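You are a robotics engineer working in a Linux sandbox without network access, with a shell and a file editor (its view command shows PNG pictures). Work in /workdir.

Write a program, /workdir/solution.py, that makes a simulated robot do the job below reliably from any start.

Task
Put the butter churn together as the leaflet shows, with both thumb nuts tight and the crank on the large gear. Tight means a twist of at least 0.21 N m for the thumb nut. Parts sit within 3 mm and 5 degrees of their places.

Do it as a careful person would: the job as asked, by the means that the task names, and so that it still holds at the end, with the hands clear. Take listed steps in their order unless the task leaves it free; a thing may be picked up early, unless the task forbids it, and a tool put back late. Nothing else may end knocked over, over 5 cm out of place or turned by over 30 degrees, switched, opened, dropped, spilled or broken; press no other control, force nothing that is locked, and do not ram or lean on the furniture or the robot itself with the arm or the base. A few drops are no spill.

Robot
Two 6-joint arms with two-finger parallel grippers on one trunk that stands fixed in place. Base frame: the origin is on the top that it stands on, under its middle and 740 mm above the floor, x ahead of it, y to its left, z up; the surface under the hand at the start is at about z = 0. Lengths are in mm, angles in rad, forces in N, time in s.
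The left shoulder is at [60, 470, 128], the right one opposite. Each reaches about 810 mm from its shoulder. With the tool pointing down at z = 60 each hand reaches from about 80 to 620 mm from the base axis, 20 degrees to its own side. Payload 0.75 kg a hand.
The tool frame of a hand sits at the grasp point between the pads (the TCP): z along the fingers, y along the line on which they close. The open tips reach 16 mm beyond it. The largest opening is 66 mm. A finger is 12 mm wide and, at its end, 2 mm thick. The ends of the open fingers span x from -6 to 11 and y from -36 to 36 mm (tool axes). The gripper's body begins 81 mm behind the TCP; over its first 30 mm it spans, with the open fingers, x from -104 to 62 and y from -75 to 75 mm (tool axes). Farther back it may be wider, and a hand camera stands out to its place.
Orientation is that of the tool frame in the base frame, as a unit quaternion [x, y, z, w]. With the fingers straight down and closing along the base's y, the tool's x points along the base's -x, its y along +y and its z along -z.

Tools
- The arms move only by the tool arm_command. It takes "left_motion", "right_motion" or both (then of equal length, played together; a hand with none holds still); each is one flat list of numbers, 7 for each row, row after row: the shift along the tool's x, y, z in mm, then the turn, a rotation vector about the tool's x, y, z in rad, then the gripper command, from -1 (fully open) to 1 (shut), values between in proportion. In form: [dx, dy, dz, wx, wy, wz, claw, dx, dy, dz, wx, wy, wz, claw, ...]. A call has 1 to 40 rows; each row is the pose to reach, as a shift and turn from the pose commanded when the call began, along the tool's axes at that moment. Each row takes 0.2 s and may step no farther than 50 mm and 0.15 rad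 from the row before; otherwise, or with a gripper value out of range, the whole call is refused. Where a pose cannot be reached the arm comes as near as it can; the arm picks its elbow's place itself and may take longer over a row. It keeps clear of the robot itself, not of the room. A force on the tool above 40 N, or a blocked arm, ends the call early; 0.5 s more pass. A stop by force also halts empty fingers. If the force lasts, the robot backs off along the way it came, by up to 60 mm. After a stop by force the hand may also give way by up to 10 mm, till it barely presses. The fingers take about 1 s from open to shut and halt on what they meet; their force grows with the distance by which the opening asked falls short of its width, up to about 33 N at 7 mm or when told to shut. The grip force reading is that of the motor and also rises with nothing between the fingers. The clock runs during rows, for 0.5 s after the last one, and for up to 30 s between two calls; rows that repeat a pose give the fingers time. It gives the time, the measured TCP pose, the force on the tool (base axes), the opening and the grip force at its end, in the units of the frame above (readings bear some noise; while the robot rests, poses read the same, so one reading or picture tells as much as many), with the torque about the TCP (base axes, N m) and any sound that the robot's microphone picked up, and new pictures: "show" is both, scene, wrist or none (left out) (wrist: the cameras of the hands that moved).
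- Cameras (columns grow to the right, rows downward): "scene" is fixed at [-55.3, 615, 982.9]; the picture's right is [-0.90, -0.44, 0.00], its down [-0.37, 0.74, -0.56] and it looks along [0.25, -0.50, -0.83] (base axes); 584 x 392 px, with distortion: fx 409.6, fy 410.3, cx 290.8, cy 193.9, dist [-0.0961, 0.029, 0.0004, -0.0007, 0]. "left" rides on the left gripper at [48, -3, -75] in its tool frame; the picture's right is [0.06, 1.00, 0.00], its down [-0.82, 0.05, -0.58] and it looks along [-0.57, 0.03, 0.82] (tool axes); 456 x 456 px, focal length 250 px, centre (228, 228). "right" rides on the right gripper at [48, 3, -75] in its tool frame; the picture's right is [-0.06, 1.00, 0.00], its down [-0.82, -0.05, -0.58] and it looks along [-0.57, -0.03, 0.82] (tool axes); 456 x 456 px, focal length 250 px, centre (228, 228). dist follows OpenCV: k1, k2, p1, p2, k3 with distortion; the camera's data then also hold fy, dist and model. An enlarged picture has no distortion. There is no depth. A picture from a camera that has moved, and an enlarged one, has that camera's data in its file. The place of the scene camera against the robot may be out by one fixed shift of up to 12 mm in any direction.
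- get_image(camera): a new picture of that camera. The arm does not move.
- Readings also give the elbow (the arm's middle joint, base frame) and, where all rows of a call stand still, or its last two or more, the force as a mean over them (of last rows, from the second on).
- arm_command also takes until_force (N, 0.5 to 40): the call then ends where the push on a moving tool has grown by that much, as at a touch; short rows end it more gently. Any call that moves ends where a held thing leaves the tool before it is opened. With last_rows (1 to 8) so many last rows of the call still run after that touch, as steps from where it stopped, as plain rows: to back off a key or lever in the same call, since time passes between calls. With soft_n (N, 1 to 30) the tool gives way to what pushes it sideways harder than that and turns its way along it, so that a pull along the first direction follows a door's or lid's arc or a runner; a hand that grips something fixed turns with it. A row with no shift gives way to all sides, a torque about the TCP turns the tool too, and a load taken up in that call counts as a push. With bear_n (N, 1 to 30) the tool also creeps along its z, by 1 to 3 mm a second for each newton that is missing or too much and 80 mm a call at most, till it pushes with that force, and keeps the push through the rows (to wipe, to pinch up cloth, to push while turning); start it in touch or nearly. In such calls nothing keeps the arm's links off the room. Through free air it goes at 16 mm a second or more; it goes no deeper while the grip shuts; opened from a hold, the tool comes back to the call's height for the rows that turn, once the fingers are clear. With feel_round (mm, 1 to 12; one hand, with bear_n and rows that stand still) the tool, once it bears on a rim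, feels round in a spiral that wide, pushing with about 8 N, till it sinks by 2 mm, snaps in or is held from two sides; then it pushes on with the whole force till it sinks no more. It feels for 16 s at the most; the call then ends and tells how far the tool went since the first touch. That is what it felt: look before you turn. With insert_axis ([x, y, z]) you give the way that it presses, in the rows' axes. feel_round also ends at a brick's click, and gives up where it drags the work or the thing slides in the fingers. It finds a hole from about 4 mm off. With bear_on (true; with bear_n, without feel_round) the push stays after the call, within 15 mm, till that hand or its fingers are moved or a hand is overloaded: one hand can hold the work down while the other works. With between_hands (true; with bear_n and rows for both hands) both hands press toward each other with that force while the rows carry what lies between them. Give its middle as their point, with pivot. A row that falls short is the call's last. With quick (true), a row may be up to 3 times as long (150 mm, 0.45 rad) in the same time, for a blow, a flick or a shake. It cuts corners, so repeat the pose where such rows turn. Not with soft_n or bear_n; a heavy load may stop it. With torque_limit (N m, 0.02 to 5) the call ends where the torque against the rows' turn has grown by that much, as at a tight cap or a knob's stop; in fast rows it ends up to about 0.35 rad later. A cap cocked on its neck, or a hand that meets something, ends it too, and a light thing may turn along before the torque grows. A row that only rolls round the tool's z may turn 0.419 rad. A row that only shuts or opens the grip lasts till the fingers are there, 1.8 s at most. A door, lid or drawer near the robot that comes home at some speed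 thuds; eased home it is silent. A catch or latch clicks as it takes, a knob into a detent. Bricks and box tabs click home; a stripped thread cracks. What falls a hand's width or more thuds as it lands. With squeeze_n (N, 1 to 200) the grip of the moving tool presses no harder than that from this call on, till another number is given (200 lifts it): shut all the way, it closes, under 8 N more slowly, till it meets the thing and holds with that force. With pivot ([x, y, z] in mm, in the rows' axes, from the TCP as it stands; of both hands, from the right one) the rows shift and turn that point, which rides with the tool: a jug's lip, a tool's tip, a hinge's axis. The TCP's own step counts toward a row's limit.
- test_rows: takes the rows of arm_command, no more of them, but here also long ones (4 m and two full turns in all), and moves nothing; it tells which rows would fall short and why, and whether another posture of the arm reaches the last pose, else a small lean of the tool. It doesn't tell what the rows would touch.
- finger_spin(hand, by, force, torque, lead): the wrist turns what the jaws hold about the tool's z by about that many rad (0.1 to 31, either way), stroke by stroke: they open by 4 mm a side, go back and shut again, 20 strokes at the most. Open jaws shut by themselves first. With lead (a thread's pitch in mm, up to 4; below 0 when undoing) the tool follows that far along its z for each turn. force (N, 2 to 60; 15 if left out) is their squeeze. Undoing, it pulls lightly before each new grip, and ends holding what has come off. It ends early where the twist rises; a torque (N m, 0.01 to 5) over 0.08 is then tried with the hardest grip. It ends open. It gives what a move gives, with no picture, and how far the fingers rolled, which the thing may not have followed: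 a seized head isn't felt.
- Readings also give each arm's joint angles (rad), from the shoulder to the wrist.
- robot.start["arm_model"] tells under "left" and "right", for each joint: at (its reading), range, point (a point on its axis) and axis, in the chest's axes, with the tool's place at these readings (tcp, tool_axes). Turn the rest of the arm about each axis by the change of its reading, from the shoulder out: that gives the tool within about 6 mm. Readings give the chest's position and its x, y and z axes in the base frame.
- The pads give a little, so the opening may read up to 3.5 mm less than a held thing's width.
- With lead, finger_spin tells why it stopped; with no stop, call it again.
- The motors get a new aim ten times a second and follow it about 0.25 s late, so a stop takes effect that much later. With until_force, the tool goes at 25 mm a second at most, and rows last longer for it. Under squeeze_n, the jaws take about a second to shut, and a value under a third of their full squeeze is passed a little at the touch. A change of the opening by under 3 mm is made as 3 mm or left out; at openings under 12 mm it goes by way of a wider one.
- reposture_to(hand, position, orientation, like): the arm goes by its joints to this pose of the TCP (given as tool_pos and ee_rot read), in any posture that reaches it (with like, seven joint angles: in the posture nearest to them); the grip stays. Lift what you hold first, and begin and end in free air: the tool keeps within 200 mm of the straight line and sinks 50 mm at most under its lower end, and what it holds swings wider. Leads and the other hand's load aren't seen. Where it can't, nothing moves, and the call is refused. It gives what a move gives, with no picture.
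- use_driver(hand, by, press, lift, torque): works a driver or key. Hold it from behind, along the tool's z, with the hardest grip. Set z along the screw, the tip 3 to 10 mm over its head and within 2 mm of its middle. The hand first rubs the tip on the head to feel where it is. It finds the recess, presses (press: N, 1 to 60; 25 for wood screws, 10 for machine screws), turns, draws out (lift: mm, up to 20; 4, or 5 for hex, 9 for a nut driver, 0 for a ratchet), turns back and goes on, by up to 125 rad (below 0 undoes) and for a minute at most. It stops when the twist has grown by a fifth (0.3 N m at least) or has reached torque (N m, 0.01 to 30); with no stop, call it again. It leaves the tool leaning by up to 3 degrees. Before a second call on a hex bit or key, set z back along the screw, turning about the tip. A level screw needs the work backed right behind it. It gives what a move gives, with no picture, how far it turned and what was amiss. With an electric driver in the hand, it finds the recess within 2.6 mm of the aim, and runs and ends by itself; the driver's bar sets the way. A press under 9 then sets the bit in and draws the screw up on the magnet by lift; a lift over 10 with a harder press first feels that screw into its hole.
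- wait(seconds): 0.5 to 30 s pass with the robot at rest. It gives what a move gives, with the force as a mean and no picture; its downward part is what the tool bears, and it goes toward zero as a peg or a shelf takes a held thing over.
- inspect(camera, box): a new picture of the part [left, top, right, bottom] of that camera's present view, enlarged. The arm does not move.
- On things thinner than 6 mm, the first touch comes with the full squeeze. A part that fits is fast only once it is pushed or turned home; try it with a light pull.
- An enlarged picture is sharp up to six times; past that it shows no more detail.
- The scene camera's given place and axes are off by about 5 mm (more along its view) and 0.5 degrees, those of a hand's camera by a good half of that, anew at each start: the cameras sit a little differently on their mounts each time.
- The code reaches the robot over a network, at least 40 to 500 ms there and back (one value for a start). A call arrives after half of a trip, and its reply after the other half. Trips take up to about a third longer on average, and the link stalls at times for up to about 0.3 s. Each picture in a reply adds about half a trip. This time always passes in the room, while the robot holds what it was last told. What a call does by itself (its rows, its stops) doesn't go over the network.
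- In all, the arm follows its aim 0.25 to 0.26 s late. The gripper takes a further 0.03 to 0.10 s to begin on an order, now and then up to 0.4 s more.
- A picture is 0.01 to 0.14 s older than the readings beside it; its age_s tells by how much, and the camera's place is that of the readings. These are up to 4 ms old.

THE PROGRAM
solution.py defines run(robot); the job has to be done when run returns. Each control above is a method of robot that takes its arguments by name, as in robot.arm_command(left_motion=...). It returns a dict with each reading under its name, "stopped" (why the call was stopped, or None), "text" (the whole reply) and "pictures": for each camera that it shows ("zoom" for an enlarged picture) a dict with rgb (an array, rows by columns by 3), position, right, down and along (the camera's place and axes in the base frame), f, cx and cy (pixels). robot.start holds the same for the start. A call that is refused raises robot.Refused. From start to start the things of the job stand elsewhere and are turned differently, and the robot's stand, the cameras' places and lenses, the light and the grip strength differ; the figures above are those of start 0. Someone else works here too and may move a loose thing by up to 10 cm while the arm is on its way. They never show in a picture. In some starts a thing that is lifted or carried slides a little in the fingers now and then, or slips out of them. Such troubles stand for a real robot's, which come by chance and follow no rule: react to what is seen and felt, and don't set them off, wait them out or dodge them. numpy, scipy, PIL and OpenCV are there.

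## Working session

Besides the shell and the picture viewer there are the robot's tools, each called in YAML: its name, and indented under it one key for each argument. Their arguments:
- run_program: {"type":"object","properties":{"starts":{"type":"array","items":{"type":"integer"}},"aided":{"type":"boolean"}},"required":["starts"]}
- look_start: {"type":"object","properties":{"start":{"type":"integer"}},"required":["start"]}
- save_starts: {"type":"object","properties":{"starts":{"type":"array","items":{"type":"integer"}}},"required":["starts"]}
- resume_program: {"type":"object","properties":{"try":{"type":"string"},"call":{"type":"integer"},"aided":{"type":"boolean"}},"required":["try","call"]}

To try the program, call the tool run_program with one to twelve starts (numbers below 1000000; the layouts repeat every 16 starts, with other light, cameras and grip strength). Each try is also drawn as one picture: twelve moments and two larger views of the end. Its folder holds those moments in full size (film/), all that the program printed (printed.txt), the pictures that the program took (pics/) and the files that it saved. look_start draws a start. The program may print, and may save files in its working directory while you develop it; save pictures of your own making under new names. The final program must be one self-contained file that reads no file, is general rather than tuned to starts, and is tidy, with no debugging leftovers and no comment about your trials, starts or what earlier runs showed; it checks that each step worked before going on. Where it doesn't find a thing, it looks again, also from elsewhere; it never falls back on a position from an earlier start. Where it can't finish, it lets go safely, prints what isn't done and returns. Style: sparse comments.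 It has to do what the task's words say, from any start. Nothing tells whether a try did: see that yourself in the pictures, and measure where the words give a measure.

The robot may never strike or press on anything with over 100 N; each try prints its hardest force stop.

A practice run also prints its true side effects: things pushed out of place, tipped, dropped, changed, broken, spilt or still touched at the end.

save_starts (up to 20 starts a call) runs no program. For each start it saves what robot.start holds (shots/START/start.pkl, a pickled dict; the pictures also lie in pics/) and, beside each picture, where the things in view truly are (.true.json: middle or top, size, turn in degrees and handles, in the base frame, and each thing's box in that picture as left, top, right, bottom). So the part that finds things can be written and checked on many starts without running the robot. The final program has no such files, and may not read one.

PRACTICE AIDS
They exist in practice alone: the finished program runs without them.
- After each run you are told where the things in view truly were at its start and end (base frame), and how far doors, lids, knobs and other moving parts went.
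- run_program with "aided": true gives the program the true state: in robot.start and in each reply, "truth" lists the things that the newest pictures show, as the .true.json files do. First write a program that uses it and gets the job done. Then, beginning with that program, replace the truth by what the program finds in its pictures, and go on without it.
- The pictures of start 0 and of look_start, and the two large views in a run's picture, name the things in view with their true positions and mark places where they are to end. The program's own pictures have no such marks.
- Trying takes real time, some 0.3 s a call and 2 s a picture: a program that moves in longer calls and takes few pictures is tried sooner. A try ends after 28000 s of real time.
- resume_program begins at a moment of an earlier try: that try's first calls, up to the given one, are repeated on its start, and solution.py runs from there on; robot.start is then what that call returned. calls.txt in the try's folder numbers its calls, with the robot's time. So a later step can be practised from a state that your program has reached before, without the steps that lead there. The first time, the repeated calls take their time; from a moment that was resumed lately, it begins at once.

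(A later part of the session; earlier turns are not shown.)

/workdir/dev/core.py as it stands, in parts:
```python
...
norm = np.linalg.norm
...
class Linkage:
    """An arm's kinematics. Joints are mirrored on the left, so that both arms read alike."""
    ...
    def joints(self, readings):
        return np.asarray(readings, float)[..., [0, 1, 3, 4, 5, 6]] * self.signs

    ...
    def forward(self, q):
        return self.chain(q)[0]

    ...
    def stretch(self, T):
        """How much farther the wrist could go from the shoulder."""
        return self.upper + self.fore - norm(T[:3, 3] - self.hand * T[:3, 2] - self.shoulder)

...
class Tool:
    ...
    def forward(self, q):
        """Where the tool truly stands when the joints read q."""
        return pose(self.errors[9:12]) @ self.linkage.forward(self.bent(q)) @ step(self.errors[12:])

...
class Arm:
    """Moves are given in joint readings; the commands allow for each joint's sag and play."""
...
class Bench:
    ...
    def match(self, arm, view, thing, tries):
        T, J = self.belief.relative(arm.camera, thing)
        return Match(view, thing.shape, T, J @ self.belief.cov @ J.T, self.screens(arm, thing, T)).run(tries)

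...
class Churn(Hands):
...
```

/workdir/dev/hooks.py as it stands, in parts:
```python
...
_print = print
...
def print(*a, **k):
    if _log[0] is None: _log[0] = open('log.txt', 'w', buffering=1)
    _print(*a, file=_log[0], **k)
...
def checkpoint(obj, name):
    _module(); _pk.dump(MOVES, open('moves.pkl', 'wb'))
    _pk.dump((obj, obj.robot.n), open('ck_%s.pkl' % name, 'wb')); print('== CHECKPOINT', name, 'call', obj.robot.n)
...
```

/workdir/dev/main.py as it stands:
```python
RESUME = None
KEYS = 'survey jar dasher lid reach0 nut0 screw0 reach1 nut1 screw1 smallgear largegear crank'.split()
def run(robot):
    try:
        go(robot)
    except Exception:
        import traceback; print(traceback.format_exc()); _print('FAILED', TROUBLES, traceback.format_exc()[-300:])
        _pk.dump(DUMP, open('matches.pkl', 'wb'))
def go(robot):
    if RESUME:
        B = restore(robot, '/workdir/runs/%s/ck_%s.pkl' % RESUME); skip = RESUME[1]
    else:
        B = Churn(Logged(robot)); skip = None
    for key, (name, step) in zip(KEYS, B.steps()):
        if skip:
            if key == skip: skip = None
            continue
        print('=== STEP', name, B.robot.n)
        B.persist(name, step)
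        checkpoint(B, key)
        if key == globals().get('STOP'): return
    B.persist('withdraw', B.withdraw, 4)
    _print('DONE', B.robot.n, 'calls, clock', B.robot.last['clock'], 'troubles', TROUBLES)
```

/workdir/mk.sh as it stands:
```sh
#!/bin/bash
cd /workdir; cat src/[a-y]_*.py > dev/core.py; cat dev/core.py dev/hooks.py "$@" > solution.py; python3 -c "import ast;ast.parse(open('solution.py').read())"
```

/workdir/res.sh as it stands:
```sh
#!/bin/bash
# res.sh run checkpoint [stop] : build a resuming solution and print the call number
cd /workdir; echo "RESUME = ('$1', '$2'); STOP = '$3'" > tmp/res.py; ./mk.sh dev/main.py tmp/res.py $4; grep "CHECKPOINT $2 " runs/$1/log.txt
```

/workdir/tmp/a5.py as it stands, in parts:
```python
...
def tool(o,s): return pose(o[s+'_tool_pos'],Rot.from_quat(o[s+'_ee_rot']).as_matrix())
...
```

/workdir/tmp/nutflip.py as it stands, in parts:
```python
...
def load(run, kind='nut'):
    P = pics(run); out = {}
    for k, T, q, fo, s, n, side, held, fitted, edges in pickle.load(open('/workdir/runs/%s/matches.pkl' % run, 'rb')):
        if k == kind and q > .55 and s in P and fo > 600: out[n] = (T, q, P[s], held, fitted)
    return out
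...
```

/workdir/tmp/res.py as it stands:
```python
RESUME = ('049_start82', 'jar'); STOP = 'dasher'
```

View /workdir/runs/051_start101/film.png

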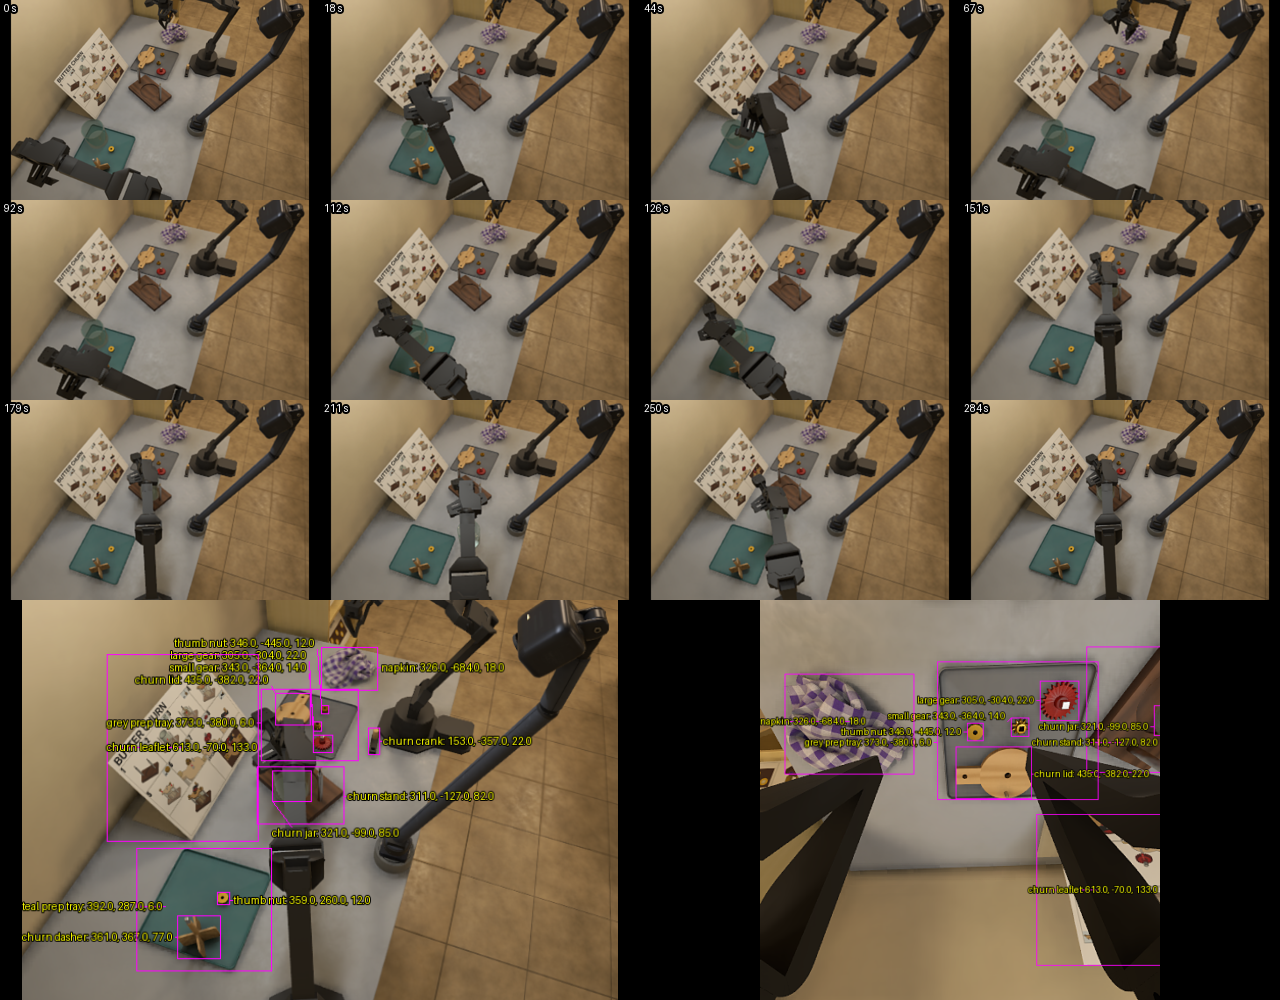

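```bash
cd /workdir; sed -n 84,104p runs/051_start101/calls.txt | cut -c1-260; sed -n 148,165p runs/051_start101/calls.txt | cut -c1-260; grep -n "STOP" runs/051_start101/log.txt | cut -c1-400 | head -3; cat dev/offl.py | head -40
```

```text
84 151.5 s arm_command
85 152.6 s arm_command
86 152.8 s inspect
87 154.4 s arm_command
88 155.6 s arm_command
89 156.7 s arm_command
90 159.7 s arm_command
91 163.4 s arm_command
92 164.8 s arm_command
93 167.2 s arm_command
94 169.1 s arm_command
95 170.0 s arm_command
96 172.0 s arm_command
97 173.8 s arm_command
98 174.8 s arm_command
99 176.5 s arm_command
100 178.5 s arm_command
101 181.4 s arm_command
102 182.3 s arm_command
103 184.5 s arm_command
104 188.1 s arm_command
148 261.2 s arm_command
149 263.0 s arm_command
150 264.7 s arm_command
151 266.3 s arm_command
152 267.6 s arm_command
153 268.5 s arm_command
154 270.2 s arm_command
155 272.4 s arm_command
156 273.3 s arm_command
157 275.6 s arm_command
158 276.5 s arm_command
159 279.0 s arm_command
160 280.0 s arm_command
161 282.0 s arm_command
162 284.2 s arm_command
87:  !! STOP 94 stopped in row 6 (left hand): the force on the tool passed its limit at 40 N (the readings are from after the stop); the commanded pose is now the measured one
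93:  !! STOP 97 stopped in row 5 (left hand): the force on the tool passed its limit at 40 N (the readings are from after the stop); the commanded pose is now the measured one
100:  !! STOP 101 stopped in row 11 (left hand): the force on the tool passed its limit at 40 N (the readings are from after the stop); the commanded pose is now the measured one
import sys, glob, json, pickle, types
src = open('/workdir/dev/core.py').read() + open('/workdir/dev/hooks.py').read().replace("def print(*a, **k):", "def _unused(*a, **k):")
exec(src)
def picture(path):
    d = json.load(open(path[:-4] + '.json')); d['rgb'] = cv2.imread(path)[..., ::-1].copy(); return d
def pics(run):
    out = {}
    for p in sorted(glob.glob('/workdir/runs/%s/pics/*.png' % run)):
        if 'scene' not in p:
            out[int(cv2.imread(p).sum())] = p
    return out
def ck(run, name):
    _module(); B, n = pickle.load(open('/workdir/runs/%s/ck_%s.pkl' % (run, name), 'rb'))
    for t in B.things: t.shape = SHAPES[t.kind]
    return B
def draw(view, T, edges, scale=2, col=(0, 255, 0), im=None):
    if im is None: im = cv2.resize(view.rgb, None, fx=scale, fy=scale, interpolation=cv2.INTER_CUBIC)
    for u in view.pixels(apply(T, edges[:, :3])):
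        cv2.circle(im, (int((u[0] + .5) * scale * 16 - 8), int((u[1] + .5) * scale * 16 - 8)), 14, col, -1, cv2.LINE_AA, 4)
    return im
def save(ims, cols):
    while len(ims) % cols: ims.append(ims[0] * 0)
    cv2.imwrite('/workdir/tmp/m.png', np.vstack([np.hstack(ims[i:i + cols]) for i in range(0, len(ims), cols)])[..., ::-1])
```

```bash
cd /workdir; cat > tmp/force.py <<'EOF'
_play0 = Arm.play
def _play(self, rows, goal, **o):
    r = _play0(self, rows, goal, **o)
    print('   F %d %s' % (self.robot.n, self.side[0]), np.array(self.reply[self.side + '_force']), 'bend %.3f' % (self.tool.q[2] - self.linkage.crook), 'stretch %.1f' % self.linkage.stretch(self.linkage.forward(self.tool.q)), 'q', self.tool.q, 'e', ((goal - self.tool.q) * 1000).round(0), 'sag', (self.sag * 1000).round(0))
    return r
Arm.play = _play
EOF
./res.sh 051_start101 survey jar tmp/force.py
```

```text
== CHECKPOINT survey call 51
```

resume_program:
  try: "051_start101"
  call: 51

```text
start 101: the program ran to its end; ended at 164 s after 42 calls; force stops 0; side effects: none; picture: runs/052_start101/film.png
truly, at the start (base frame, mm): churn stand middle [311.0, -128.0, 82.0], turned -25.0 degrees; churn jar middle [449.0, 234.0, 64.0], turned -87.0 degrees; churn dasher middle [361.0, 367.0, 77.0], turned 127.0 degrees; churn lid middle [435.0, -382.0, 22.0], turned -91.0 degrees; small gear middle [343.0, -364.0, 14.0], turned -91.0 degrees; large gear middle [305.0, -304.0, 22.0], turned -91.0 degrees; churn crank middle [153.0, -357.0, 22.0], turned -81.0 degrees; thumb nut middle [359.0, 260.0, 12.0], turned 61.0 degrees; thumb nut middle [346.0, -445.0, 12.0], turned 89.0 degrees; grey prep tray middle [373.0, -380.0, 6.0], turned -91.0 degrees; teal prep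 tray middle [392.0, 287.0, 6.0], turned -87.0 degrees; napkin middle [326.0, -684.0, 18.0], its own corners [[304.0, -685.0, 1.0], [258.0, -757.0, 1.0], [353.0, -686.0, 1.0], [361.0, -560.0, 3.0]], 23% lying open
truly, at the end (base frame, mm): churn stand middle [311.0, -128.0, 82.0], turned -25.0 degrees; churn jar middle [311.0, -127.0, 76.0], turned -85.0 degrees; churn dasher middle [361.0, 367.0, 77.0], turned 127.0 degrees; churn lid middle [435.0, -382.0, 22.0], turned -91.0 degrees; small gear middle [343.0, -364.0, 14.0], turned -91.0 degrees; large gear middle [305.0, -304.0, 22.0], turned -91.0 degrees; churn crank middle [153.0, -357.0, 22.0], turned -81.0 degrees; thumb nut middle [359.0, 260.0, 12.0], turned 61.0 degrees; thumb nut middle [346.0, -445.0, 12.0], turned 89.0 degrees; churn leaflet middle [613.0, -70.0, 133.0], turned -90.0 degrees; grey prep tray middle [373.0, -380.0, 6.0], turned -91.0 degrees; napkin middle [326.0, -684.0, 18.0], its own corners [[304.0, -685.0, 1.0], [258.0, -757.0, 1.0], [353.0, -686.0, 1.0], [361.0, -560.0, 3.0]], 23% lying open; teal prep tray middle [392.0, 287.0, 6.0], turned -87.0 degrees
```

```bash
cd /workdir; grep -v " see " runs/052_start101/log.txt | cut -c1-210
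```

```text
=== STEP put the jar in the stand 51
   F 52 r [ 2.9 -0.5  3.4] bend 1.476 stretch 157.6 q [-0.02 -0.47  1.67  0.01  1.91  0.04] e [ 0. -9. -1.  4.  1.  9.] sag [-5. -5. -6. -1. -2. -4.]
   F 53 r [-0.1  0.   0.5] bend 1.476 stretch 157.7 q [-0.   -0.46  1.67  0.01  1.91  0.06] e [-1. -3. -4.  1.  0. -4.] sag [ 1. -2. -6.  2. -1.  4.]
   F 54 l [-4.4  6.7 -0.7] bend 1.013 stretch 76.1 q [-1.07  0.52  1.21 -0.26  0.96  0.68] e [ -2.   0. -31.  -3.   5.  -1.] sag [-0. -7. -5.  1. -2. -2.]
   F 55 l [-5.1 10.5 -2.5] bend 0.996 stretch 73.6 q [-1.07  0.53  1.19 -0.26  0.97  0.67] e [ -1.  -2. -27.  -3.   9.  -7.] sag [  0. -15. -20.  -1.   5.  -3.]
  [plan] 57 left jar cost 5.9 lean 24 yaw -47
  [plan] 57 right jar cost inf
   F 58 l [-3.4  5.8 -1.5] bend 0.985 stretch 72.0 q [-1.07  0.53  1.18 -0.26  0.98  0.67] e [ -1.  -7. -16.  -3.   0.  -7.] sag [  0. -15. -21.  -2.   5.  -4.]
   F 59 l [ 0.5  0.  -4.1] bend 0.911 stretch 61.8 q [-1.07  0.53  1.11 -0.25  1.06  0.65] e [ -0. -37. -19.  -1.   1.  -8.] sag [  0. -15. -21.  -2.   5.  -4.]
   F 60 l [ 8.8 -3.9  0.4] bend 1.460 stretch 154.4 q [-0.38  0.13  1.66 -0.17  0.96  0.57] e [  2. -28.  -1.  -3.  -4.  -1.] sag [  0. -18. -19.  -2.   3.  -4.]
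   F 61 l [ 9.5 -4.3  1.9] bend 1.471 stretch 156.7 q [-0.38  0.13  1.67 -0.17  0.96  0.58] e [ -3. -28.   0.  -7.  -9.   5.] sag [ -0. -14.  -9.  -4.  -1.   1.]
   F 64 l [ 1.1 -0.3  3.1] bend 1.521 stretch 166.9 q [-0.39  0.15  1.72 -0.18  0.89  0.59] e [-1. -2. -2. -6. -8.  6.] sag [ -0. -15.  -7.  -4.  -3.   1.]
   F 66 l [ 1.7 -0.8  3.3] bend 1.565 stretch 176.3 q [-0.39  0.18  1.76 -0.2   0.82  0.62] e [  3.  -7.   8.  -6. -16.   2.] sag [  0. -15.  -6.  -4.  -4.   2.]
   F 67 l [ 7.8 -3.9  0.7] bend 1.576 stretch 178.5 q [-0.39  0.18  1.77 -0.2   0.8   0.62] e [  2. -31.   4.  -5.  -6.  -1.] sag [  0. -16.  -3.  -4.  -7.   1.]
   F 68 l [ 8.7 -2.6 -0.4] bend 1.581 stretch 179.5 q [-0.39  0.18  1.78 -0.2   0.8   0.62] e [  2. -30.   1.  -4.  -0.   6.] sag [  1. -17.  -2.  -4.  -6.   1.]
   F 69 l [ 2.5 -1.8 -0.6] bend 1.581 stretch 179.6 q [-0.39  0.18  1.78 -0.19  0.8   0.62] e [  1. -16.  -3.  -4.  -4.   2.] sag [  1. -17.  -2.  -4.  -5.   2.]
   F 70 l [ 1.8 -0.9  0.7] bend 1.582 stretch 179.8 q [-0.39  0.18  1.78 -0.2   0.79  0.62] e [  2. -16.  -4.  -4.  -1.  -3.] sag [  1. -17.  -2.  -4.  -5.   2.]
  [seize] 70 w 4.1 gf 32.5 off [-0.67 -0.27  0.52 -0.2  -0.22  0.36]
   F 71 l [ 1.4 -1.1 -9.7] bend 1.540 stretch 170.8 q [-0.39  0.16  1.74 -0.18  0.88  0.6 ] e [  0. -38. -25.  -5.  -0. -14.] sag [  1. -17.  -2.  -4.  -5.   2.]
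  [gauge] 72 True w 4.1 in hand (34.6 34.8 113.2 | -16.4 16.1 yaw -44.7)
   F 73 l [ 1.9 -0.8 -8.6] bend 1.495 stretch 161.5 q [-0.38  0.14  1.69 -0.17  0.96  0.6 ] e [ -1. -40. -24.   1.   1. -17.] sag [  0. -19.  -8.  -5.  -4.  -2.]
   F 74 l [-5.2 15.3 -9.3] bend 0.389 stretch 11.4 q [-1.18  0.77  0.59  0.23  1.42 -0.42] e [ -2. -10. -37.   4.   3. -12.] sag [ -0. -21. -12.  -4.  -4.  -5.]
   F 75 l [  8.7 -20.5   0.4] bend 0.356 stretch 9.6 q [-1.18  0.77  0.55  0.23  1.42 -0.42] e [ -0. -48. -20.   5.   1. -13.] sag [ -0. -29. -27.   2.  -1.  -8.]
  [gauge] 76 True w 4.1 in hand (34.8 34.6 112.8 | -16.4 16.1 yaw -44.5)
   F 79 l [-5.1 12.5 -6.6] bend 0.428 stretch 13.8 q [-1.18  0.82  0.62  0.23  1.32 -0.44] e [  1. -15. -21.   0.  -5. -12.] sag [  0. -29. -24.   2.  -1.  -9.]
   F 80 l [  9.4 -21.8  -1.7] bend 0.447 stretch 15.1 q [-1.18  0.82  0.64  0.23  1.29 -0.44] e [ -2. -61.  -0.   0. -11. -15.] sag [ -1. -32. -24.  -0.  -2.  -9.]
   F 81 l [  8.3 -21.8  -1.8] bend 0.452 stretch 15.4 q [-1.18  0.82  0.65  0.23  1.29 -0.45] e [  2. -65.   1.   3. -11. -14.] sag [ -0. -36. -18.   0.  -4. -10.]
   F 82 l [ 11.3 -26.9  -1.9] bend 0.470 stretch 16.6 q [-1.18  0.82  0.67  0.23  1.28 -0.45] e [  1. -66. -12.   3.  -2. -11.] sag [ -0. -38. -14.   1.  -5. -10.]
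   F 83 l [ 11.8 -31.1  -2.8] bend 0.475 stretch 17.0 q [-1.18  0.82  0.67  0.23  1.28 -0.45] e [  1. -67. -27.   2.   5.  -3.] sag [ -0. -41. -14.   1.  -3. -10.]
   F 84 l [ 10.6 -25.9  -4. ] bend 0.460 stretch 16.0 q [-1.18  0.82  0.66  0.23  1.29 -0.44] e [  0. -68. -16.   4.  -4.  -9.] sag [ -0. -42. -17.   1.  -2.  -9.]
  [approach] 85 (0.4 -0.6 9.7 | -0.1 -0.0 yaw 29.9) want yaw 30
   F 86 l [-0.1  0.4 -2.9] bend 0.459 stretch 15.9 q [-1.18  0.82  0.66  0.23  1.29 -0.44] e [ -1. -19. -15.   2.  -3.  -9.] sag [ -0. -44. -15.   2.  -3. -10.]
    86 dip to 1.7 from [ 0.4  -0.55  9.69 -0.13] got [ 0.7   0.08  5.09 -0.09]
   F 87 l [ 2.1 -6.5 -0.9] bend 0.467 stretch 16.4 q [-1.18  0.82  0.66  0.23  1.28 -0.45] e [ -2. -19. -22.  -2.   5.  -5.] sag [ -0. -44. -15.   2.  -3. -10.]
  [scrub] 87 r 1.0 [1.54 0.94 2.26 0.35]
   F 88 l [ 10.1 -23.2  -2.2] bend 0.503 stretch 19.0 q [-1.18  0.81  0.7   0.24  1.26 -0.46] e [ -1. -67.   7.  -4. -19.  -7.] sag [ -0. -44. -15.   2.  -3. -10.]
  [lower] 89 (0.0 0.1 0.3 | 0.2 -0.1 yaw 30.4)
   F 90 l [-0.8  2.8 -7.2] bend 0.504 stretch 19.1 q [-1.18  0.81  0.7   0.24  1.26 -0.46] e [ -0. -43. -16.   1.  -5.  -7.] sag [ -0. -44. -15.   2.  -3. -10.]
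   F 91 l [ 2.  -5.8 -1.4] bend 0.490 stretch 18.1 q [-1.18  0.81  0.69  0.24  1.26 -0.47] e [ -0. -42.  -2.   2. -10.  -4.] sag [ -0. -44. -15.   2.  -3. -10.]
   F 92 l [-7.5 15.7 -5.2] bend 0.304 stretch 7.0 q [-1.18  0.83  0.5   0.23  1.4  -0.44] e [  0.   0. -32.  -0.   9.  -2.] sag [ -0. -44. -15.   2.  -3. -10.]
  [sits] 93 jar True (-0.5 0.6 -0.6 | -0.3 -0.1 yaw 30.5)
== CHECKPOINT jar call 93
```

```bash
cd /workdir; cat > tmp/probe.py <<'EOF'
def run(robot):
    L = Linkage(pickle_start(), 'left')
    def show(r, tag):
        q = L.joints(r['left_joint angles'])
        _print(tag, np.array(r['left_tool_pos']), np.array(r['left_force']), np.array(r['left_torque']), (q * 1000).round(0), 'bend %.3f' % (q[2] - L.crook), r.get('stopped'))
        return r
    r = show(robot.start, 'start'); _print(r['text'][:900])
    R = Rotation.from_quat(r['left_ee_rot']).as_matrix()
    def move(d, n=5):
        v = R.T @ np.array(d, float)
        return show(robot.arm_command(left_motion=np.array([[*(v * (k + 1) / n), 0, 0, 0, 1] for k in range(n)]).ravel().tolist()), str(d))
    move((0, 0, 0), 3)
    for k in range(6): move((0, 0, 6))
    for k in range(6): move((-3, 7, 3))
def pickle_start():
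    return _pk.load(open('/workdir/shots/0/start.pkl', 'rb'))
EOF
ls shots | head -3; ./mk.sh tmp/probe.py
```

```text
0
1
10
```

resume_program:
  try: "051_start101"
  call: 152

```text
start 101: the program ran to its end; ended at 291 s after 13 calls; force stops 5, the hardest at 40 N; side effects: churn jar is still touched; picture: runs/053_start101/film.png
truly, at the start (base frame, mm): churn stand middle [311.0, -128.0, 82.0], turned -25.0 degrees; churn jar middle [449.0, 234.0, 64.0], turned -87.0 degrees; churn dasher middle [361.0, 367.0, 77.0], turned 127.0 degrees; churn lid middle [435.0, -382.0, 22.0], turned -91.0 degrees; small gear middle [343.0, -364.0, 14.0], turned -91.0 degrees; large gear middle [305.0, -304.0, 22.0], turned -91.0 degrees; churn crank middle [153.0, -357.0, 22.0], turned -81.0 degrees; thumb nut middle [359.0, 260.0, 12.0], turned 61.0 degrees; thumb nut middle [346.0, -445.0, 12.0], turned 89.0 degrees; grey prep tray middle [373.0, -380.0, 6.0], turned -91.0 degrees; teal prep tray middle [392.0, 287.0, 6.0], turned -87.0 degrees; napkin middle [326.0, -684.0, 18.0], its own corners [[304.0, -685.0, 1.0], [258.0, -757.0, 1.0], [353.0, -686.0, 1.0], [361.0, -560.0, 3.0]], 23% lying open
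truly, at the end (base frame, mm): churn stand middle [311.0, -128.0, 82.0], turned -25.0 degrees; churn jar middle [294.0, -86.0, 85.0], turned -97.0 degrees; churn dasher middle [361.0, 367.0, 77.0], turned 127.0 degrees; churn lid middle [435.0, -382.0, 22.0], turned -91.0 degrees; small gear middle [343.0, -364.0, 14.0], turned -91.0 degrees; large gear middle [305.0, -304.0, 22.0], turned -91.0 degrees; churn crank middle [153.0, -357.0, 22.0], turned -81.0 degrees; thumb nut middle [359.0, 260.0, 12.0], turned 61.0 degrees; thumb nut middle [346.0, -445.0, 12.0], turned 89.0 degrees; churn leaflet middle [613.0, -70.0, 133.0], turned -90.0 degrees; grey prep tray middle [373.0, -380.0, 6.0], turned -91.0 degrees; teal prep tray middle [392.0, 287.0, 6.0], turned -87.0 degrees; napkin middle [326.0, -684.0, 18.0], its own corners [[304.0, -685.0, 1.0], [258.0, -757.0, 1.0], [353.0, -686.0, 1.0], [361.0, -560.0, 3.0]], 23% lying open
5.6]
left_torque: [0.53, 0.24, 0.01]
left_grip_width: 4.4
left_grip_force: 33.1
left_joint angles: [1.194, 0.867, 0.0, 0.559, -0.262, 1.412, 0.555]
left_elbow: [157.9, 221.1, 277.0]
right_tool_pos: [263.1, -469.4, 329.3]
right_ee_rot: [0.027, 0.999, 0.001, 0.016]
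right_force: [-0.1, 1.0, 0.0]
right_torque: [-0.02, 0.0, 0.0]
right_grip_width: 66.0
right_grip_force: 0.1
right_joint angles: [0.002, -0.473, 0.0, 1.679, 0.002, 1.902, 0.056]
right_elbow: [-24.1, -469.8, 422.0]
left joints allow a turn about the tool's z of: [3.491, -2.443]
chest position: [0.1, -0.0, 127.8]
chest axes: [[1.0, 0.0, 0.0], [0.0, 1.0, 0.0], [0.0, 0.0, 1.0]]
stops so far: 4, the hardest at 40 N
(0, 0, 0) [336.1 -91.  135.8] [  6.1 -14.6   5.2] [0.44 0.16 0.08] [-1196.   866.   562.   262.  1408.  -555.] bend 0.366 None
(0, 0, 6) [335.2 -89.8 144.5] [-6.7 17.3 -7.3] [ 0.07 -0.26  0.  ] [-1196.   867.   529.   260.  1440.  -552.] bend 0.333 None
(0, 0, 6) [335.3 -90.3 149.2] [-1.7  2.9 -4.8] [ 0.22 -0.18  0.03] [-1196.   881.   487.   258.  1468.  -543.] bend 0.291 None
(0, 0, 6) [335.3 -90.4 154.8] [-5.6 14.9 -7.8] [ 0.03 -0.26  0.  ] [-1196.   899.   435.   258.  1501.  -532.] bend 0.239 None
(0, 0, 6) [335.3 -90.7 161.5] [-3.8 11.1 -7.5] [ 0.07 -0.25 -0.01] [-1196.   934.   346.   257.  1555.  -517.] bend 0.150 None
(0, 0, 6) [335.6 -90.5 164.9] [-1.1  2.7 -4.9] [ 0.09 -0.28  0.02] [-1196.   960.   278.   257.  1593.  -508.] bend 0.082 None
(0, 0, 6) [335.  -89.7 157.9] [ 3.8 -8.9 -3.2] [ 0.35 -0.11  0.08] [-1196.   960.   300.   257.  1587.  -510.] bend 0.104 None
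(-3, 7, 3) [333.8 -85.5 138.2] [-4.8 10.4 -5. ] [-0.07 -0.26  0.  ] [-1196.   906.   469.   258.  1506.  -525.] bend 0.273 stopped in row 5 (left hand): the force on the tool passed its limit at 40 N (the readings are from after the stop); the commanded pose is now the measured one
(-3, 7, 3) [327.2 -80.9 137.4] [  6.3 -18.    4.6] [-0.03 -0.1   0.  ] [-1203.   831.   616.   258.  1435.  -543.] bend 0.420 None
(-3, 7, 3) [324.8 -74.4 137.2] [  6.6 -19.6   4.9] [-0.06  0.08  0.08] [-1201.   787.   696.   258.  1403.  -564.] bend 0.500 None
(-3, 7, 3) [322.3 -65.8 137. ] [  5.6 -18.3   1.1] [-0.1  -0.02  0.08] [-1199.   742.   777.   258.  1377.  -572.] bend 0.581 None
(-3, 7, 3) [320.4 -57.8 137.5] [  6.2 -18.2   0.7] [-0.04  0.09  0.17] [-1197.   705.   841.   258.  1360.  -578.] bend 0.645 None
(-3, 7, 3) [318.1 -51.2 138.5] [  6.7 -19.2  -1. ] [0.06 0.07 0.13] [-1197.   675.   892.   260.  1346.  -581.] bend 0.696 None
```

```bash
cd /workdir; grep -h "STOP" runs/04[49]_*/log.txt runs/051_*/log.txt | sed 's/STOP [0-9]*/STOP/; s/row [0-9]*/row/; s/[0-9.]\+ N/X N/g' | sort | uniq -c | cut -c1-330; grep -l "passed its limit" runs/0[345]*/log.txt
```

```text
      8   !! STOP stopped in row (left hand): the force on the tool passed its limit at X N (the readings are from after the stop); the commanded pose is now the measured one
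      5   !! STOP stopped in row (left hand): the held thing left the tool; the commanded pose is now the measured one
     36   !! STOP stopped in row (left hand): the torque grew by the amount asked; the commanded pose is now the measured one
      2   !! STOP stopped in row (right hand): the force on the tool passed its limit at X N (the readings are from after the stop); the commanded pose is now the measured one
     10   !! STOP stopped in row (right hand): the held thing left the tool; the commanded pose is now the measured one
     28   !! STOP stopped in row (right hand): the torque grew by the amount asked; the commanded pose is now the measured one
runs/036_start51/log.txt
runs/044_start76/log.txt
runs/051_start101/log.txt
```

```bash
cd /workdir; cat > tmp/fs.py <<'EOF'
import pickle, glob, numpy as np
np.set_printoptions(precision=2, suppress=True, linewidth=170)
for d in sorted(glob.glob('runs/044_*') + glob.glob('runs/049_*') + glob.glob('runs/051_*')):
    try: M = pickle.load(open(d + '/moves.pkl', 'rb'))
    except Exception as e: print(d, e); continue
    out = {}
    for m in M:
        k = m[9] or '-'; F = np.linalg.norm(m[11]); b = m[7][2] - 0.197
        o = out.setdefault(k, [9, 0, 0]); o[0] = min(o[0], b)
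        if F > o[1]: o[1], o[2] = F, b
    print(d[5:], ' '.join('%s %.2f/%.0f' % (k[:5], v[0], v[1]) for k, v in out.items()))
EOF
python3 tmp/fs.py
```

```text
044_start71 - 0.32/17 jar 1.29/11 dashe 0.48/12 lid 0.46/12 nut 0.45/15 small 0.58/12 large 0.37/21 crank 0.62/11
044_start72 - 0.29/22 jar 0.29/23 dashe 0.29/18 lid 0.62/14 nut 0.41/15 small 0.58/14 large 0.32/15 crank 0.77/14
044_start73 - 0.40/19 jar 0.72/17 dashe 0.37/18 lid 0.37/18 nut 0.35/20 small 0.25/15 large 0.24/19 crank 0.34/15
044_start74 - 0.22/19 jar 0.41/22 dashe 0.27/17 lid 0.41/16 nut 0.56/14 small 0.39/19 large 0.21/18 crank 0.62/15
044_start75 - 0.27/20 jar 0.35/24 dashe 0.40/16 lid 0.53/15 nut 0.21/20 small 0.67/15 large 0.41/16 crank 0.65/14
044_start76 - 0.39/18 jar 0.73/15 dashe 0.37/15 lid 0.83/11 nut 0.29/18
044_start77 - 0.27/20 jar 0.59/18 dashe 0.36/15 lid 0.84/13 nut 0.42/18 small 0.53/17 large 0.30/16 crank 0.61/16
044_start78 - 0.28/15 jar 0.96/14 dashe 0.35/16 lid 0.33/17 nut 0.29/17 small 0.20/20 large 0.39/17 crank 0.73/14
044_start79 - 0.32/19 jar 0.36/19 dashe 0.33/17 lid 0.60/14 nut 0.47/15 small 0.29/16 large 0.74/12 crank 1.17/10
044_start80 - 0.31/19 jar 0.79/16 dashe 0.43/16 lid 0.36/17 nut 0.28/20 small 0.43/18 large 0.24/18 crank 0.54/17
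049_start81 - 0.49/14 jar 1.50/10 dashe 1.17/8 lid 0.75/14 nut 0.59/8 small 0.68/6 large 0.30/12 crank 1.09/12
049_start82 - 0.36/17 jar 0.58/17 dashe 0.24/17 lid 0.58/14 nut 0.67/15 small 0.62/15 large 0.47/14 crank 0.61/14
049_start83 - 0.33/15 jar 0.95/14 dashe 0.29/16 lid 0.38/18 nut 0.67/14 small 0.64/14 large 0.28/16 crank 0.24/17
049_start84 - 0.29/19 jar 0.34/21 dashe 0.24/14 lid 0.61/15 nut 0.37/17 small 0.67/14 large 0.70/12 crank 0.76/13
049_start85 - 0.25/17 jar 0.31/26 dashe 0.33/13 lid 1.07/12 nut 0.26/21 small 0.83/12 large 1.05/9 crank 1.77/7
049_start86 - 0.34/18 jar 0.89/12 dashe 0.75/13 lid 0.20/20 nut 0.42/18 small 0.25/17 large 0.37/16 crank 0.72/13
049_start87 - 0.27/18 jar 1.28/11 dashe 0.47/13 lid 0.24/11 nut 0.43/15 small 0.58/14 large 0.26/20 crank 0.70/12
049_start88 - 0.24/21 jar 0.35/20 dashe 0.27/17 lid 0.34/16 nut 0.37/17 small 0.56/16 large 0.38/15 crank 0.32/18
049_start89 - 0.30/20 jar 0.66/16 dashe 0.31/19 lid 0.38/17 nut 0.33/19 small 0.25/15 large 0.40/17 crank 0.27/18
049_start90 - 0.32/18 jar 0.38/22 dashe 0.32/16 lid 0.39/17 nut 0.54/15 small 0.39/17 large 0.38/16 crank 0.67/15
049_start91 - 0.26/20 jar 0.42/21 dashe 0.37/16 lid 0.30/17 nut 0.37/17 small 0.23/15 large 0.38/17 crank 0.55/17
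049_start92 - 0.26/19 jar 0.79/15 dashe 0.25/17 lid 0.83/12 nut 0.42/15 small 0.34/19 large 0.36/17 crank 0.49/17
051_start100 - 0.34/18 jar 0.35/18 dashe 0.26/14 lid 0.61/13 nut 0.37/15 small 0.67/15 large 0.69/12 crank 0.65/13
051_start101 - 1.10/8
051_start102 - 0.41/17 jar 0.95/13 dashe 0.45/17 lid 0.23/18 nut 0.38/19 small 0.54/16 large 0.31/16 crank 0.30/18
051_start103 - 0.58/16 jar 1.29/11 dashe 0.52/12 lid 0.31/10 nut 0.40/15 small 0.57/12 large 0.27/19 crank 0.55/15
051_start104 - 0.25/23 jar 0.30/20 dashe 0.37/13 lid 0.34/16 nut 0.35/16 small 0.62/15 large 0.45/15 crank 0.34/18
051_start93 - 0.27/18 jar 0.59/17 dashe 0.25/16 lid 0.86/13 nut 0.43/14 small 0.50/18 large 0.22/16 crank 0.59/16
051_start94 - 0.54/16 jar 0.95/14 dashe 0.33/16 lid 0.34/18 nut 0.25/16 small 0.30/19 large 0.25/16 crank 0.77/14
051_start95 - 0.32/18 jar 0.34/21 dashe 0.37/18 lid 0.62/14 nut 0.24/15 small 0.32/14 large 0.68/12 crank 0.95/10
051_start96 - 0.33/19 jar 0.81/16 dashe 0.42/16 lid 0.36/18 nut 0.39/17 small 0.44/14 large 0.23/18 crank 0.66/14
051_start97 - 0.61/15 jar 1.46/10 dashe 1.17/8 lid 0.73/8 nut 1.02/9 small 0.72/9 large 0.30/15 crank 1.10/9
051_start98 - 0.36/18 jar 0.61/16 dashe 0.30/17 lid 0.56/14 nut 0.66/14 small 0.60/16 large 0.42/16 crank 0.72/13
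051_start99 - 0.26/17 jar 0.84/14 dashe 0.36/16 lid 0.41/19 nut 0.64/15 small 0.21/18 large 0.26/16 crank 0.58/16
```

```bash
cd /workdir; cat > tmp/st.py <<'EOF'
import pickle, glob, re, numpy as np
np.set_printoptions(precision=0, suppress=True, linewidth=170)
for d in sorted(glob.glob('runs/051_*'))[:9]:
    M = pickle.load(open(d + '/moves.pkl', 'rb'))
    for l in open(d + '/log.txt'):
        m = re.match(r'\s+!! STOP (\d+) stopped in row \d+ \((\w+) hand\): (\w+ \w+)', l)
        if not m: continue
        n, side = int(m[1]), m[2]
        before = [x for x in M if x[0] == side and x[1] < n][-1:]; after = [x for x in M if x[0] == side and x[1] > n][:5]
        if not before: continue
        print(d[5:], n, m[3], 'sag', before[0][4][1:3] * 1000, '|', ' '.join('%d: miss %s sag %s' % (x[1], (x[7] - x[5])[1:3] * 1000, x[4][1:3] * 1000) for x in after))
EOF
python3 tmp/st.py | cut -c1-260
```

```text
051_start100 326 the torque sag [-19. -15.] | 330: miss [ 5. -2.] sag [-20. -14.] 331: miss [ 4. -2.] sag [-21. -13.] 332: miss [ 3. -2.] sag [-23. -12.] 333: miss [ 2. -2.] sag [-24. -12.] 334: miss [ 2. -3.] sag [-24. -11.]
051_start100 364 the held sag [-12.  -3.] | 367: miss [3. 3.] sag [-13.  -4.] 368: miss [ 3. -1.] sag [-14.  -5.] 369: miss [ 1. -2.] sag [-17.  -5.] 373: miss [  5. -12.] sag [-17.  -4.] 374: miss [ 4. -8.] sag [-27.   3.]
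051_start100 526 the torque sag [-19.  -6.] | 537: miss [7. 3.] sag [-19.  -7.] 539: miss [-3. -3.] sag [-21.  -8.] 540: miss [-2.  2.] sag [-17.  -6.] 544: miss [-1. -2.] sag [-17.  -7.] 545: miss [2. 0.] sag [-11.  -4.]
051_start101 94 the force sag [-6. -5.] | 
051_start101 97 the force sag [-6. -5.] | 
051_start101 101 the force sag [-6. -5.] | 
051_start101 152 the force sag [-6. -5.] | 
051_start101 155 the force sag [-6. -5.] | 
051_start101 157 the force sag [-6. -5.] | 
051_start101 159 the force sag [-6. -5.] | 
051_start101 162 the force sag [-6. -5.] | 
051_start102 104 the held sag [-4. -5.] | 107: miss [-5. 12.] sag [-4. -6.] 108: miss [ 1. -2.] sag [ -3. -10.] 109: miss [1. 2.] sag [-6. -8.] 113: miss [  8. -10.] sag [-6. -8.] 114: miss [ 7. -8.] sag [-18.  -2.]
051_start102 356 the torque sag [-16. -16.] | 360: miss [ 7. -6.] sag [-14. -14.] 361: miss [ 6. -5.] sag [-16. -12.] 362: miss [ 6. -6.] sag [-18. -11.] 363: miss [-2.  3.] sag [-20.  -9.] 364: miss [1. 5.] sag [-19. -10.]
051_start102 499 the torque sag [-17.  -9.] | 503: miss [ 3. -2.] sag [-16. -10.] 504: miss [2. 0.] sag [-17. -10.] 505: miss [2. 0.] sag [-18. -10.] 506: miss [ 1. -0.] sag [-18. -10.] 518: miss [ 5. -2.] sag [-19. -10.]
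051_start102 621 the held sag [-13.  -4.] | 624: miss [6. 2.] sag [-14.  -3.] 625: miss [-2.  1.] sag [-18.  -5.] 626: miss [1. 1.] sag [-15.  -7.] 630: miss [-7. 10.] sag [-15.  -7.] 631: miss [ 2. -8.] sag [-22. -15.]
051_start103 366 the torque sag [-20.  -6.] | 370: miss [ 9. -3.] sag [-21.  -6.] 371: miss [1. 2.] sag [-24.  -5.] 372: miss [-1. -1.] sag [-24.  -6.] 373: miss [-1. -1.] sag [-23.  -5.] 374: miss [ 8. -0.] sag [-23.  -5.]
051_start103 512 the torque sag [-14. -10.] | 516: miss [ 4. -1.] sag [-14. -10.] 517: miss [ 4. -1.] sag [-15. -10.] 518: miss [ 3. -0.] sag [-16.  -9.] 519: miss [-2.  1.] sag [-17.  -9.] 520: miss [2. 0.] sag [-17. -10.]
051_start104 183 the held sag [-16.  -2.] | 186: miss [1. 8.] sag [-16.  -5.] 187: miss [ 2. -1.] sag [-17.  -7.] 188: miss [-1. -1.] sag [-17.  -7.] 192: miss [0. 6.] sag [-17.  -6.] 193: miss [0. 1.] sag [-20. -11.]
051_start104 351 the torque sag [-25.  -9.] | 355: miss [2. 3.] sag [-24. -11.] 356: miss [1. 1.] sag [-25. -11.] 357: miss [1. 1.] sag [-26. -12.] 358: miss [0. 0.] sag [-26. -12.] 371: miss [ 11. -12.] sag [-26. -12.]
051_start104 521 the torque sag [-15. -12.] | 534: miss [-4. 26.] sag [-15. -12.] 536: miss [  6. -14.] sag [-14. -19.] 537: miss [ 1. -6.] sag [-4. -9.]
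051_start93 388 the torque sag [-18.  -2.] | 392: miss [1. 1.] sag [-17.  -3.] 393: miss [-0.  1.] sag [-18.  -3.] 394: miss [-1.  0.] sag [-17.  -3.] 404: miss [-0.  8.] sag [-17.  -3.] 406: miss [-5.  1.] sag [-17.  -6.]
051_start93 538 the torque sag [-24.  -5.] | 542: miss [ 7. -2.] sag [-23.  -5.] 543: miss [2. 2.] sag [-26.  -5.] 544: miss [-1.  1.] sag [-26.  -5.] 545: miss [-1.  1.] sag [-26.  -6.] 546: miss [6. 0.] sag [-26.  -6.]
051_start94 295 the torque sag [-20.  -9.] | 299: miss [2. 1.] sag [-20.  -8.] 300: miss [1. 3.] sag [-21.  -8.] 301: miss [ 0. -0.] sag [-21.  -9.] 302: miss [-0. -2.] sag [-21.  -9.] 311: miss [12. -7.] sag [-21.  -9.]
051_start94 423 the torque sag [-19.  -7.] | 427: miss [ 7. -6.] sag [-19.  -7.] 428: miss [ 6. -5.] sag [-21.  -5.] 429: miss [1. 1.] sag [-23.  -4.] 430: miss [ 1. -3.] sag [-23.  -4.] 431: miss [ 0. -2.] sag [-24.  -3.]
051_start95 73 the held sag [-15. -12.] | 76: miss [3. 2.] sag [-18. -14.] 77: miss [ 0. -1.] sag [-19. -14.] 78: miss [ 0. -1.] sag [-20. -14.] 82: miss [ 4. -1.] sag [-20. -14.] 83: miss [ 2. -1.] sag [-21. -14.]
051_start95 368 the torque sag [-24.  -7.] | 372: miss [ 8. -4.] sag [-26.  -6.] 373: miss [  7. -10.] sag [-28.  -5.] 374: miss [ 5. -3.] sag [-30.  -2.] 375: miss [ 5. -5.] sag [-31.  -1.] 376: miss [-6.  8.] sag [-33.   0.]
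051_start95 517 the torque sag [-18. -11.] | 521: miss [ 6. -1.] sag [-18. -10.] 522: miss [ 4. -0.] sag [-20. -10.] 523: miss [ 3. -1.] sag [-21. -10.] 524: miss [ 2. -1.] sag [-21.  -9.] 525: miss [ 1. -1.] sag [-22.  -9.]
051_start95 554 the held sag [-12.  -4.] | 557: miss [0. 3.] sag [-13.  -4.] 558: miss [1. 2.] sag [-13.  -6.] 559: miss [ 1. -6.] sag [-13.  -8.] 563: miss [3. 0.] sag [-14.  -6.] 564: miss [-2. -1.] sag [-22.  -7.]
051_start96 312 the torque sag [-16. -13.] | 316: miss [ 2. -2.] sag [-15. -14.] 317: miss [ 2. -1.] sag [-16. -13.] 318: miss [ 1. -0.] sag [-17. -13.] 319: miss [1. 0.] sag [-17. -13.] 320: miss [0. 0.] sag [-17. -13.]
051_start96 478 the torque sag [-21.  -7.] | 482: miss [  9. -11.] sag [-20.  -9.] 483: miss [ 9. -7.] sag [-23.  -6.] 484: miss [ 8. -0.] sag [-26.  -4.] 485: miss [-1.  8.] sag [-28.  -4.] 486: miss [-0.  3.] sag [-28.  -6.]
```

```bash
cd /workdir; cat > tmp/stopjar.py <<'EOF'
STOP = 'jar'
_persist0 = Churn.recover
def _rec(self):
    checkpoint(self, 'rec%d' % self.robot.n); return _persist0(self)
Churn.recover = _rec
EOF
./mk.sh dev/main.py tmp/force.py tmp/stopjar.py
```

```text
(no output)
```

run_program:
  starts: [101]

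```text
start 101: the program ran to its end; ended at 174 s after 99 calls; force stops 8, the hardest at 40 N; side effects: churn jar is still touched; picture: runs/054_start101/film.png
truly, at the start (base frame, mm): churn stand middle [311.0, -128.0, 82.0], turned -25.0 degrees; churn jar middle [449.0, 234.0, 64.0], turned -87.0 degrees; churn dasher middle [361.0, 367.0, 77.0], turned 127.0 degrees; churn lid middle [435.0, -382.0, 22.0], turned -91.0 degrees; small gear middle [343.0, -364.0, 14.0], turned -91.0 degrees; large gear middle [305.0, -304.0, 22.0], turned -91.0 degrees; churn crank middle [153.0, -357.0, 22.0], turned -81.0 degrees; thumb nut middle [359.0, 260.0, 12.0], turned 61.0 degrees; thumb nut middle [346.0, -445.0, 12.0], turned 89.0 degrees; grey prep tray middle [373.0, -380.0, 6.0], turned -91.0 degrees; teal prep tray middle [392.0, 287.0, 6.0], turned -87.0 degrees; napkin middle [326.0, -684.0, 18.0], its own corners [[304.0, -685.0, 1.0], [258.0, -757.0, 1.0], [353.0, -686.0, 1.0], [361.0, -560.0, 3.0]], 23% lying open
truly, at the end (base frame, mm): churn stand middle [311.0, -128.0, 82.0], turned -25.0 degrees; churn jar middle [346.0, -8.0, 73.0], turned -80.0 degrees; churn dasher middle [361.0, 367.0, 77.0], turned 127.0 degrees; churn lid middle [435.0, -382.0, 22.0], turned -91.0 degrees; small gear middle [343.0, -364.0, 14.0], turned -91.0 degrees; large gear middle [305.0, -304.0, 22.0], turned -91.0 degrees; churn crank middle [153.0, -357.0, 22.0], turned -81.0 degrees; thumb nut middle [359.0, 260.0, 12.0], turned 61.0 degrees; thumb nut middle [346.0, -445.0, 12.0], turned 89.0 degrees; churn leaflet middle [613.0, -70.0, 133.0], turned -90.0 degrees; teal prep tray middle [392.0, 287.0, 6.0], turned -87.0 degrees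; grey prep tray middle [373.0, -380.0, 6.0], turned -91.0 degrees; napkin middle [326.0, -684.0, 18.0], its own corners [[304.0, -685.0, 1.0], [258.0, -757.0, 1.0], [353.0, -686.0, 1.0], [361.0, -560.0, 3.0]], 23% lying open
FAILED ['the left arm was stopped: stopped in row 4 (left hand): the ', 'the left arm was stopped: stopped in row 4 (left hand): the ', 'the left arm was stopped: stopped in row 11 (left hand): the', 'the left arm was stopped: stopped in row 4 (left hand): the ', 'the left arm was stopped: stopped in row 4 (left hand): the ', 'the left arm was stopped: stopped in row 6 (left hand): the ', 'the left arm was stopped: stopped in row 5 (left hand): the ', 'the left arm was stopped: stopped in row 4 (left hand): the '] Traceback (most recent call last):
  File "solution.py", line 2209, in run
    go(robot)
    ~~^^^^^^^
  File "solution.py", line 2223, in go
    B.persist(name, step)
    ~~~~~~~~~^^^^^^^^^^^^
  File "solution.py", line 2042, in persist
    raise Halt("no try worked")
churn.Halt: no try worked
```

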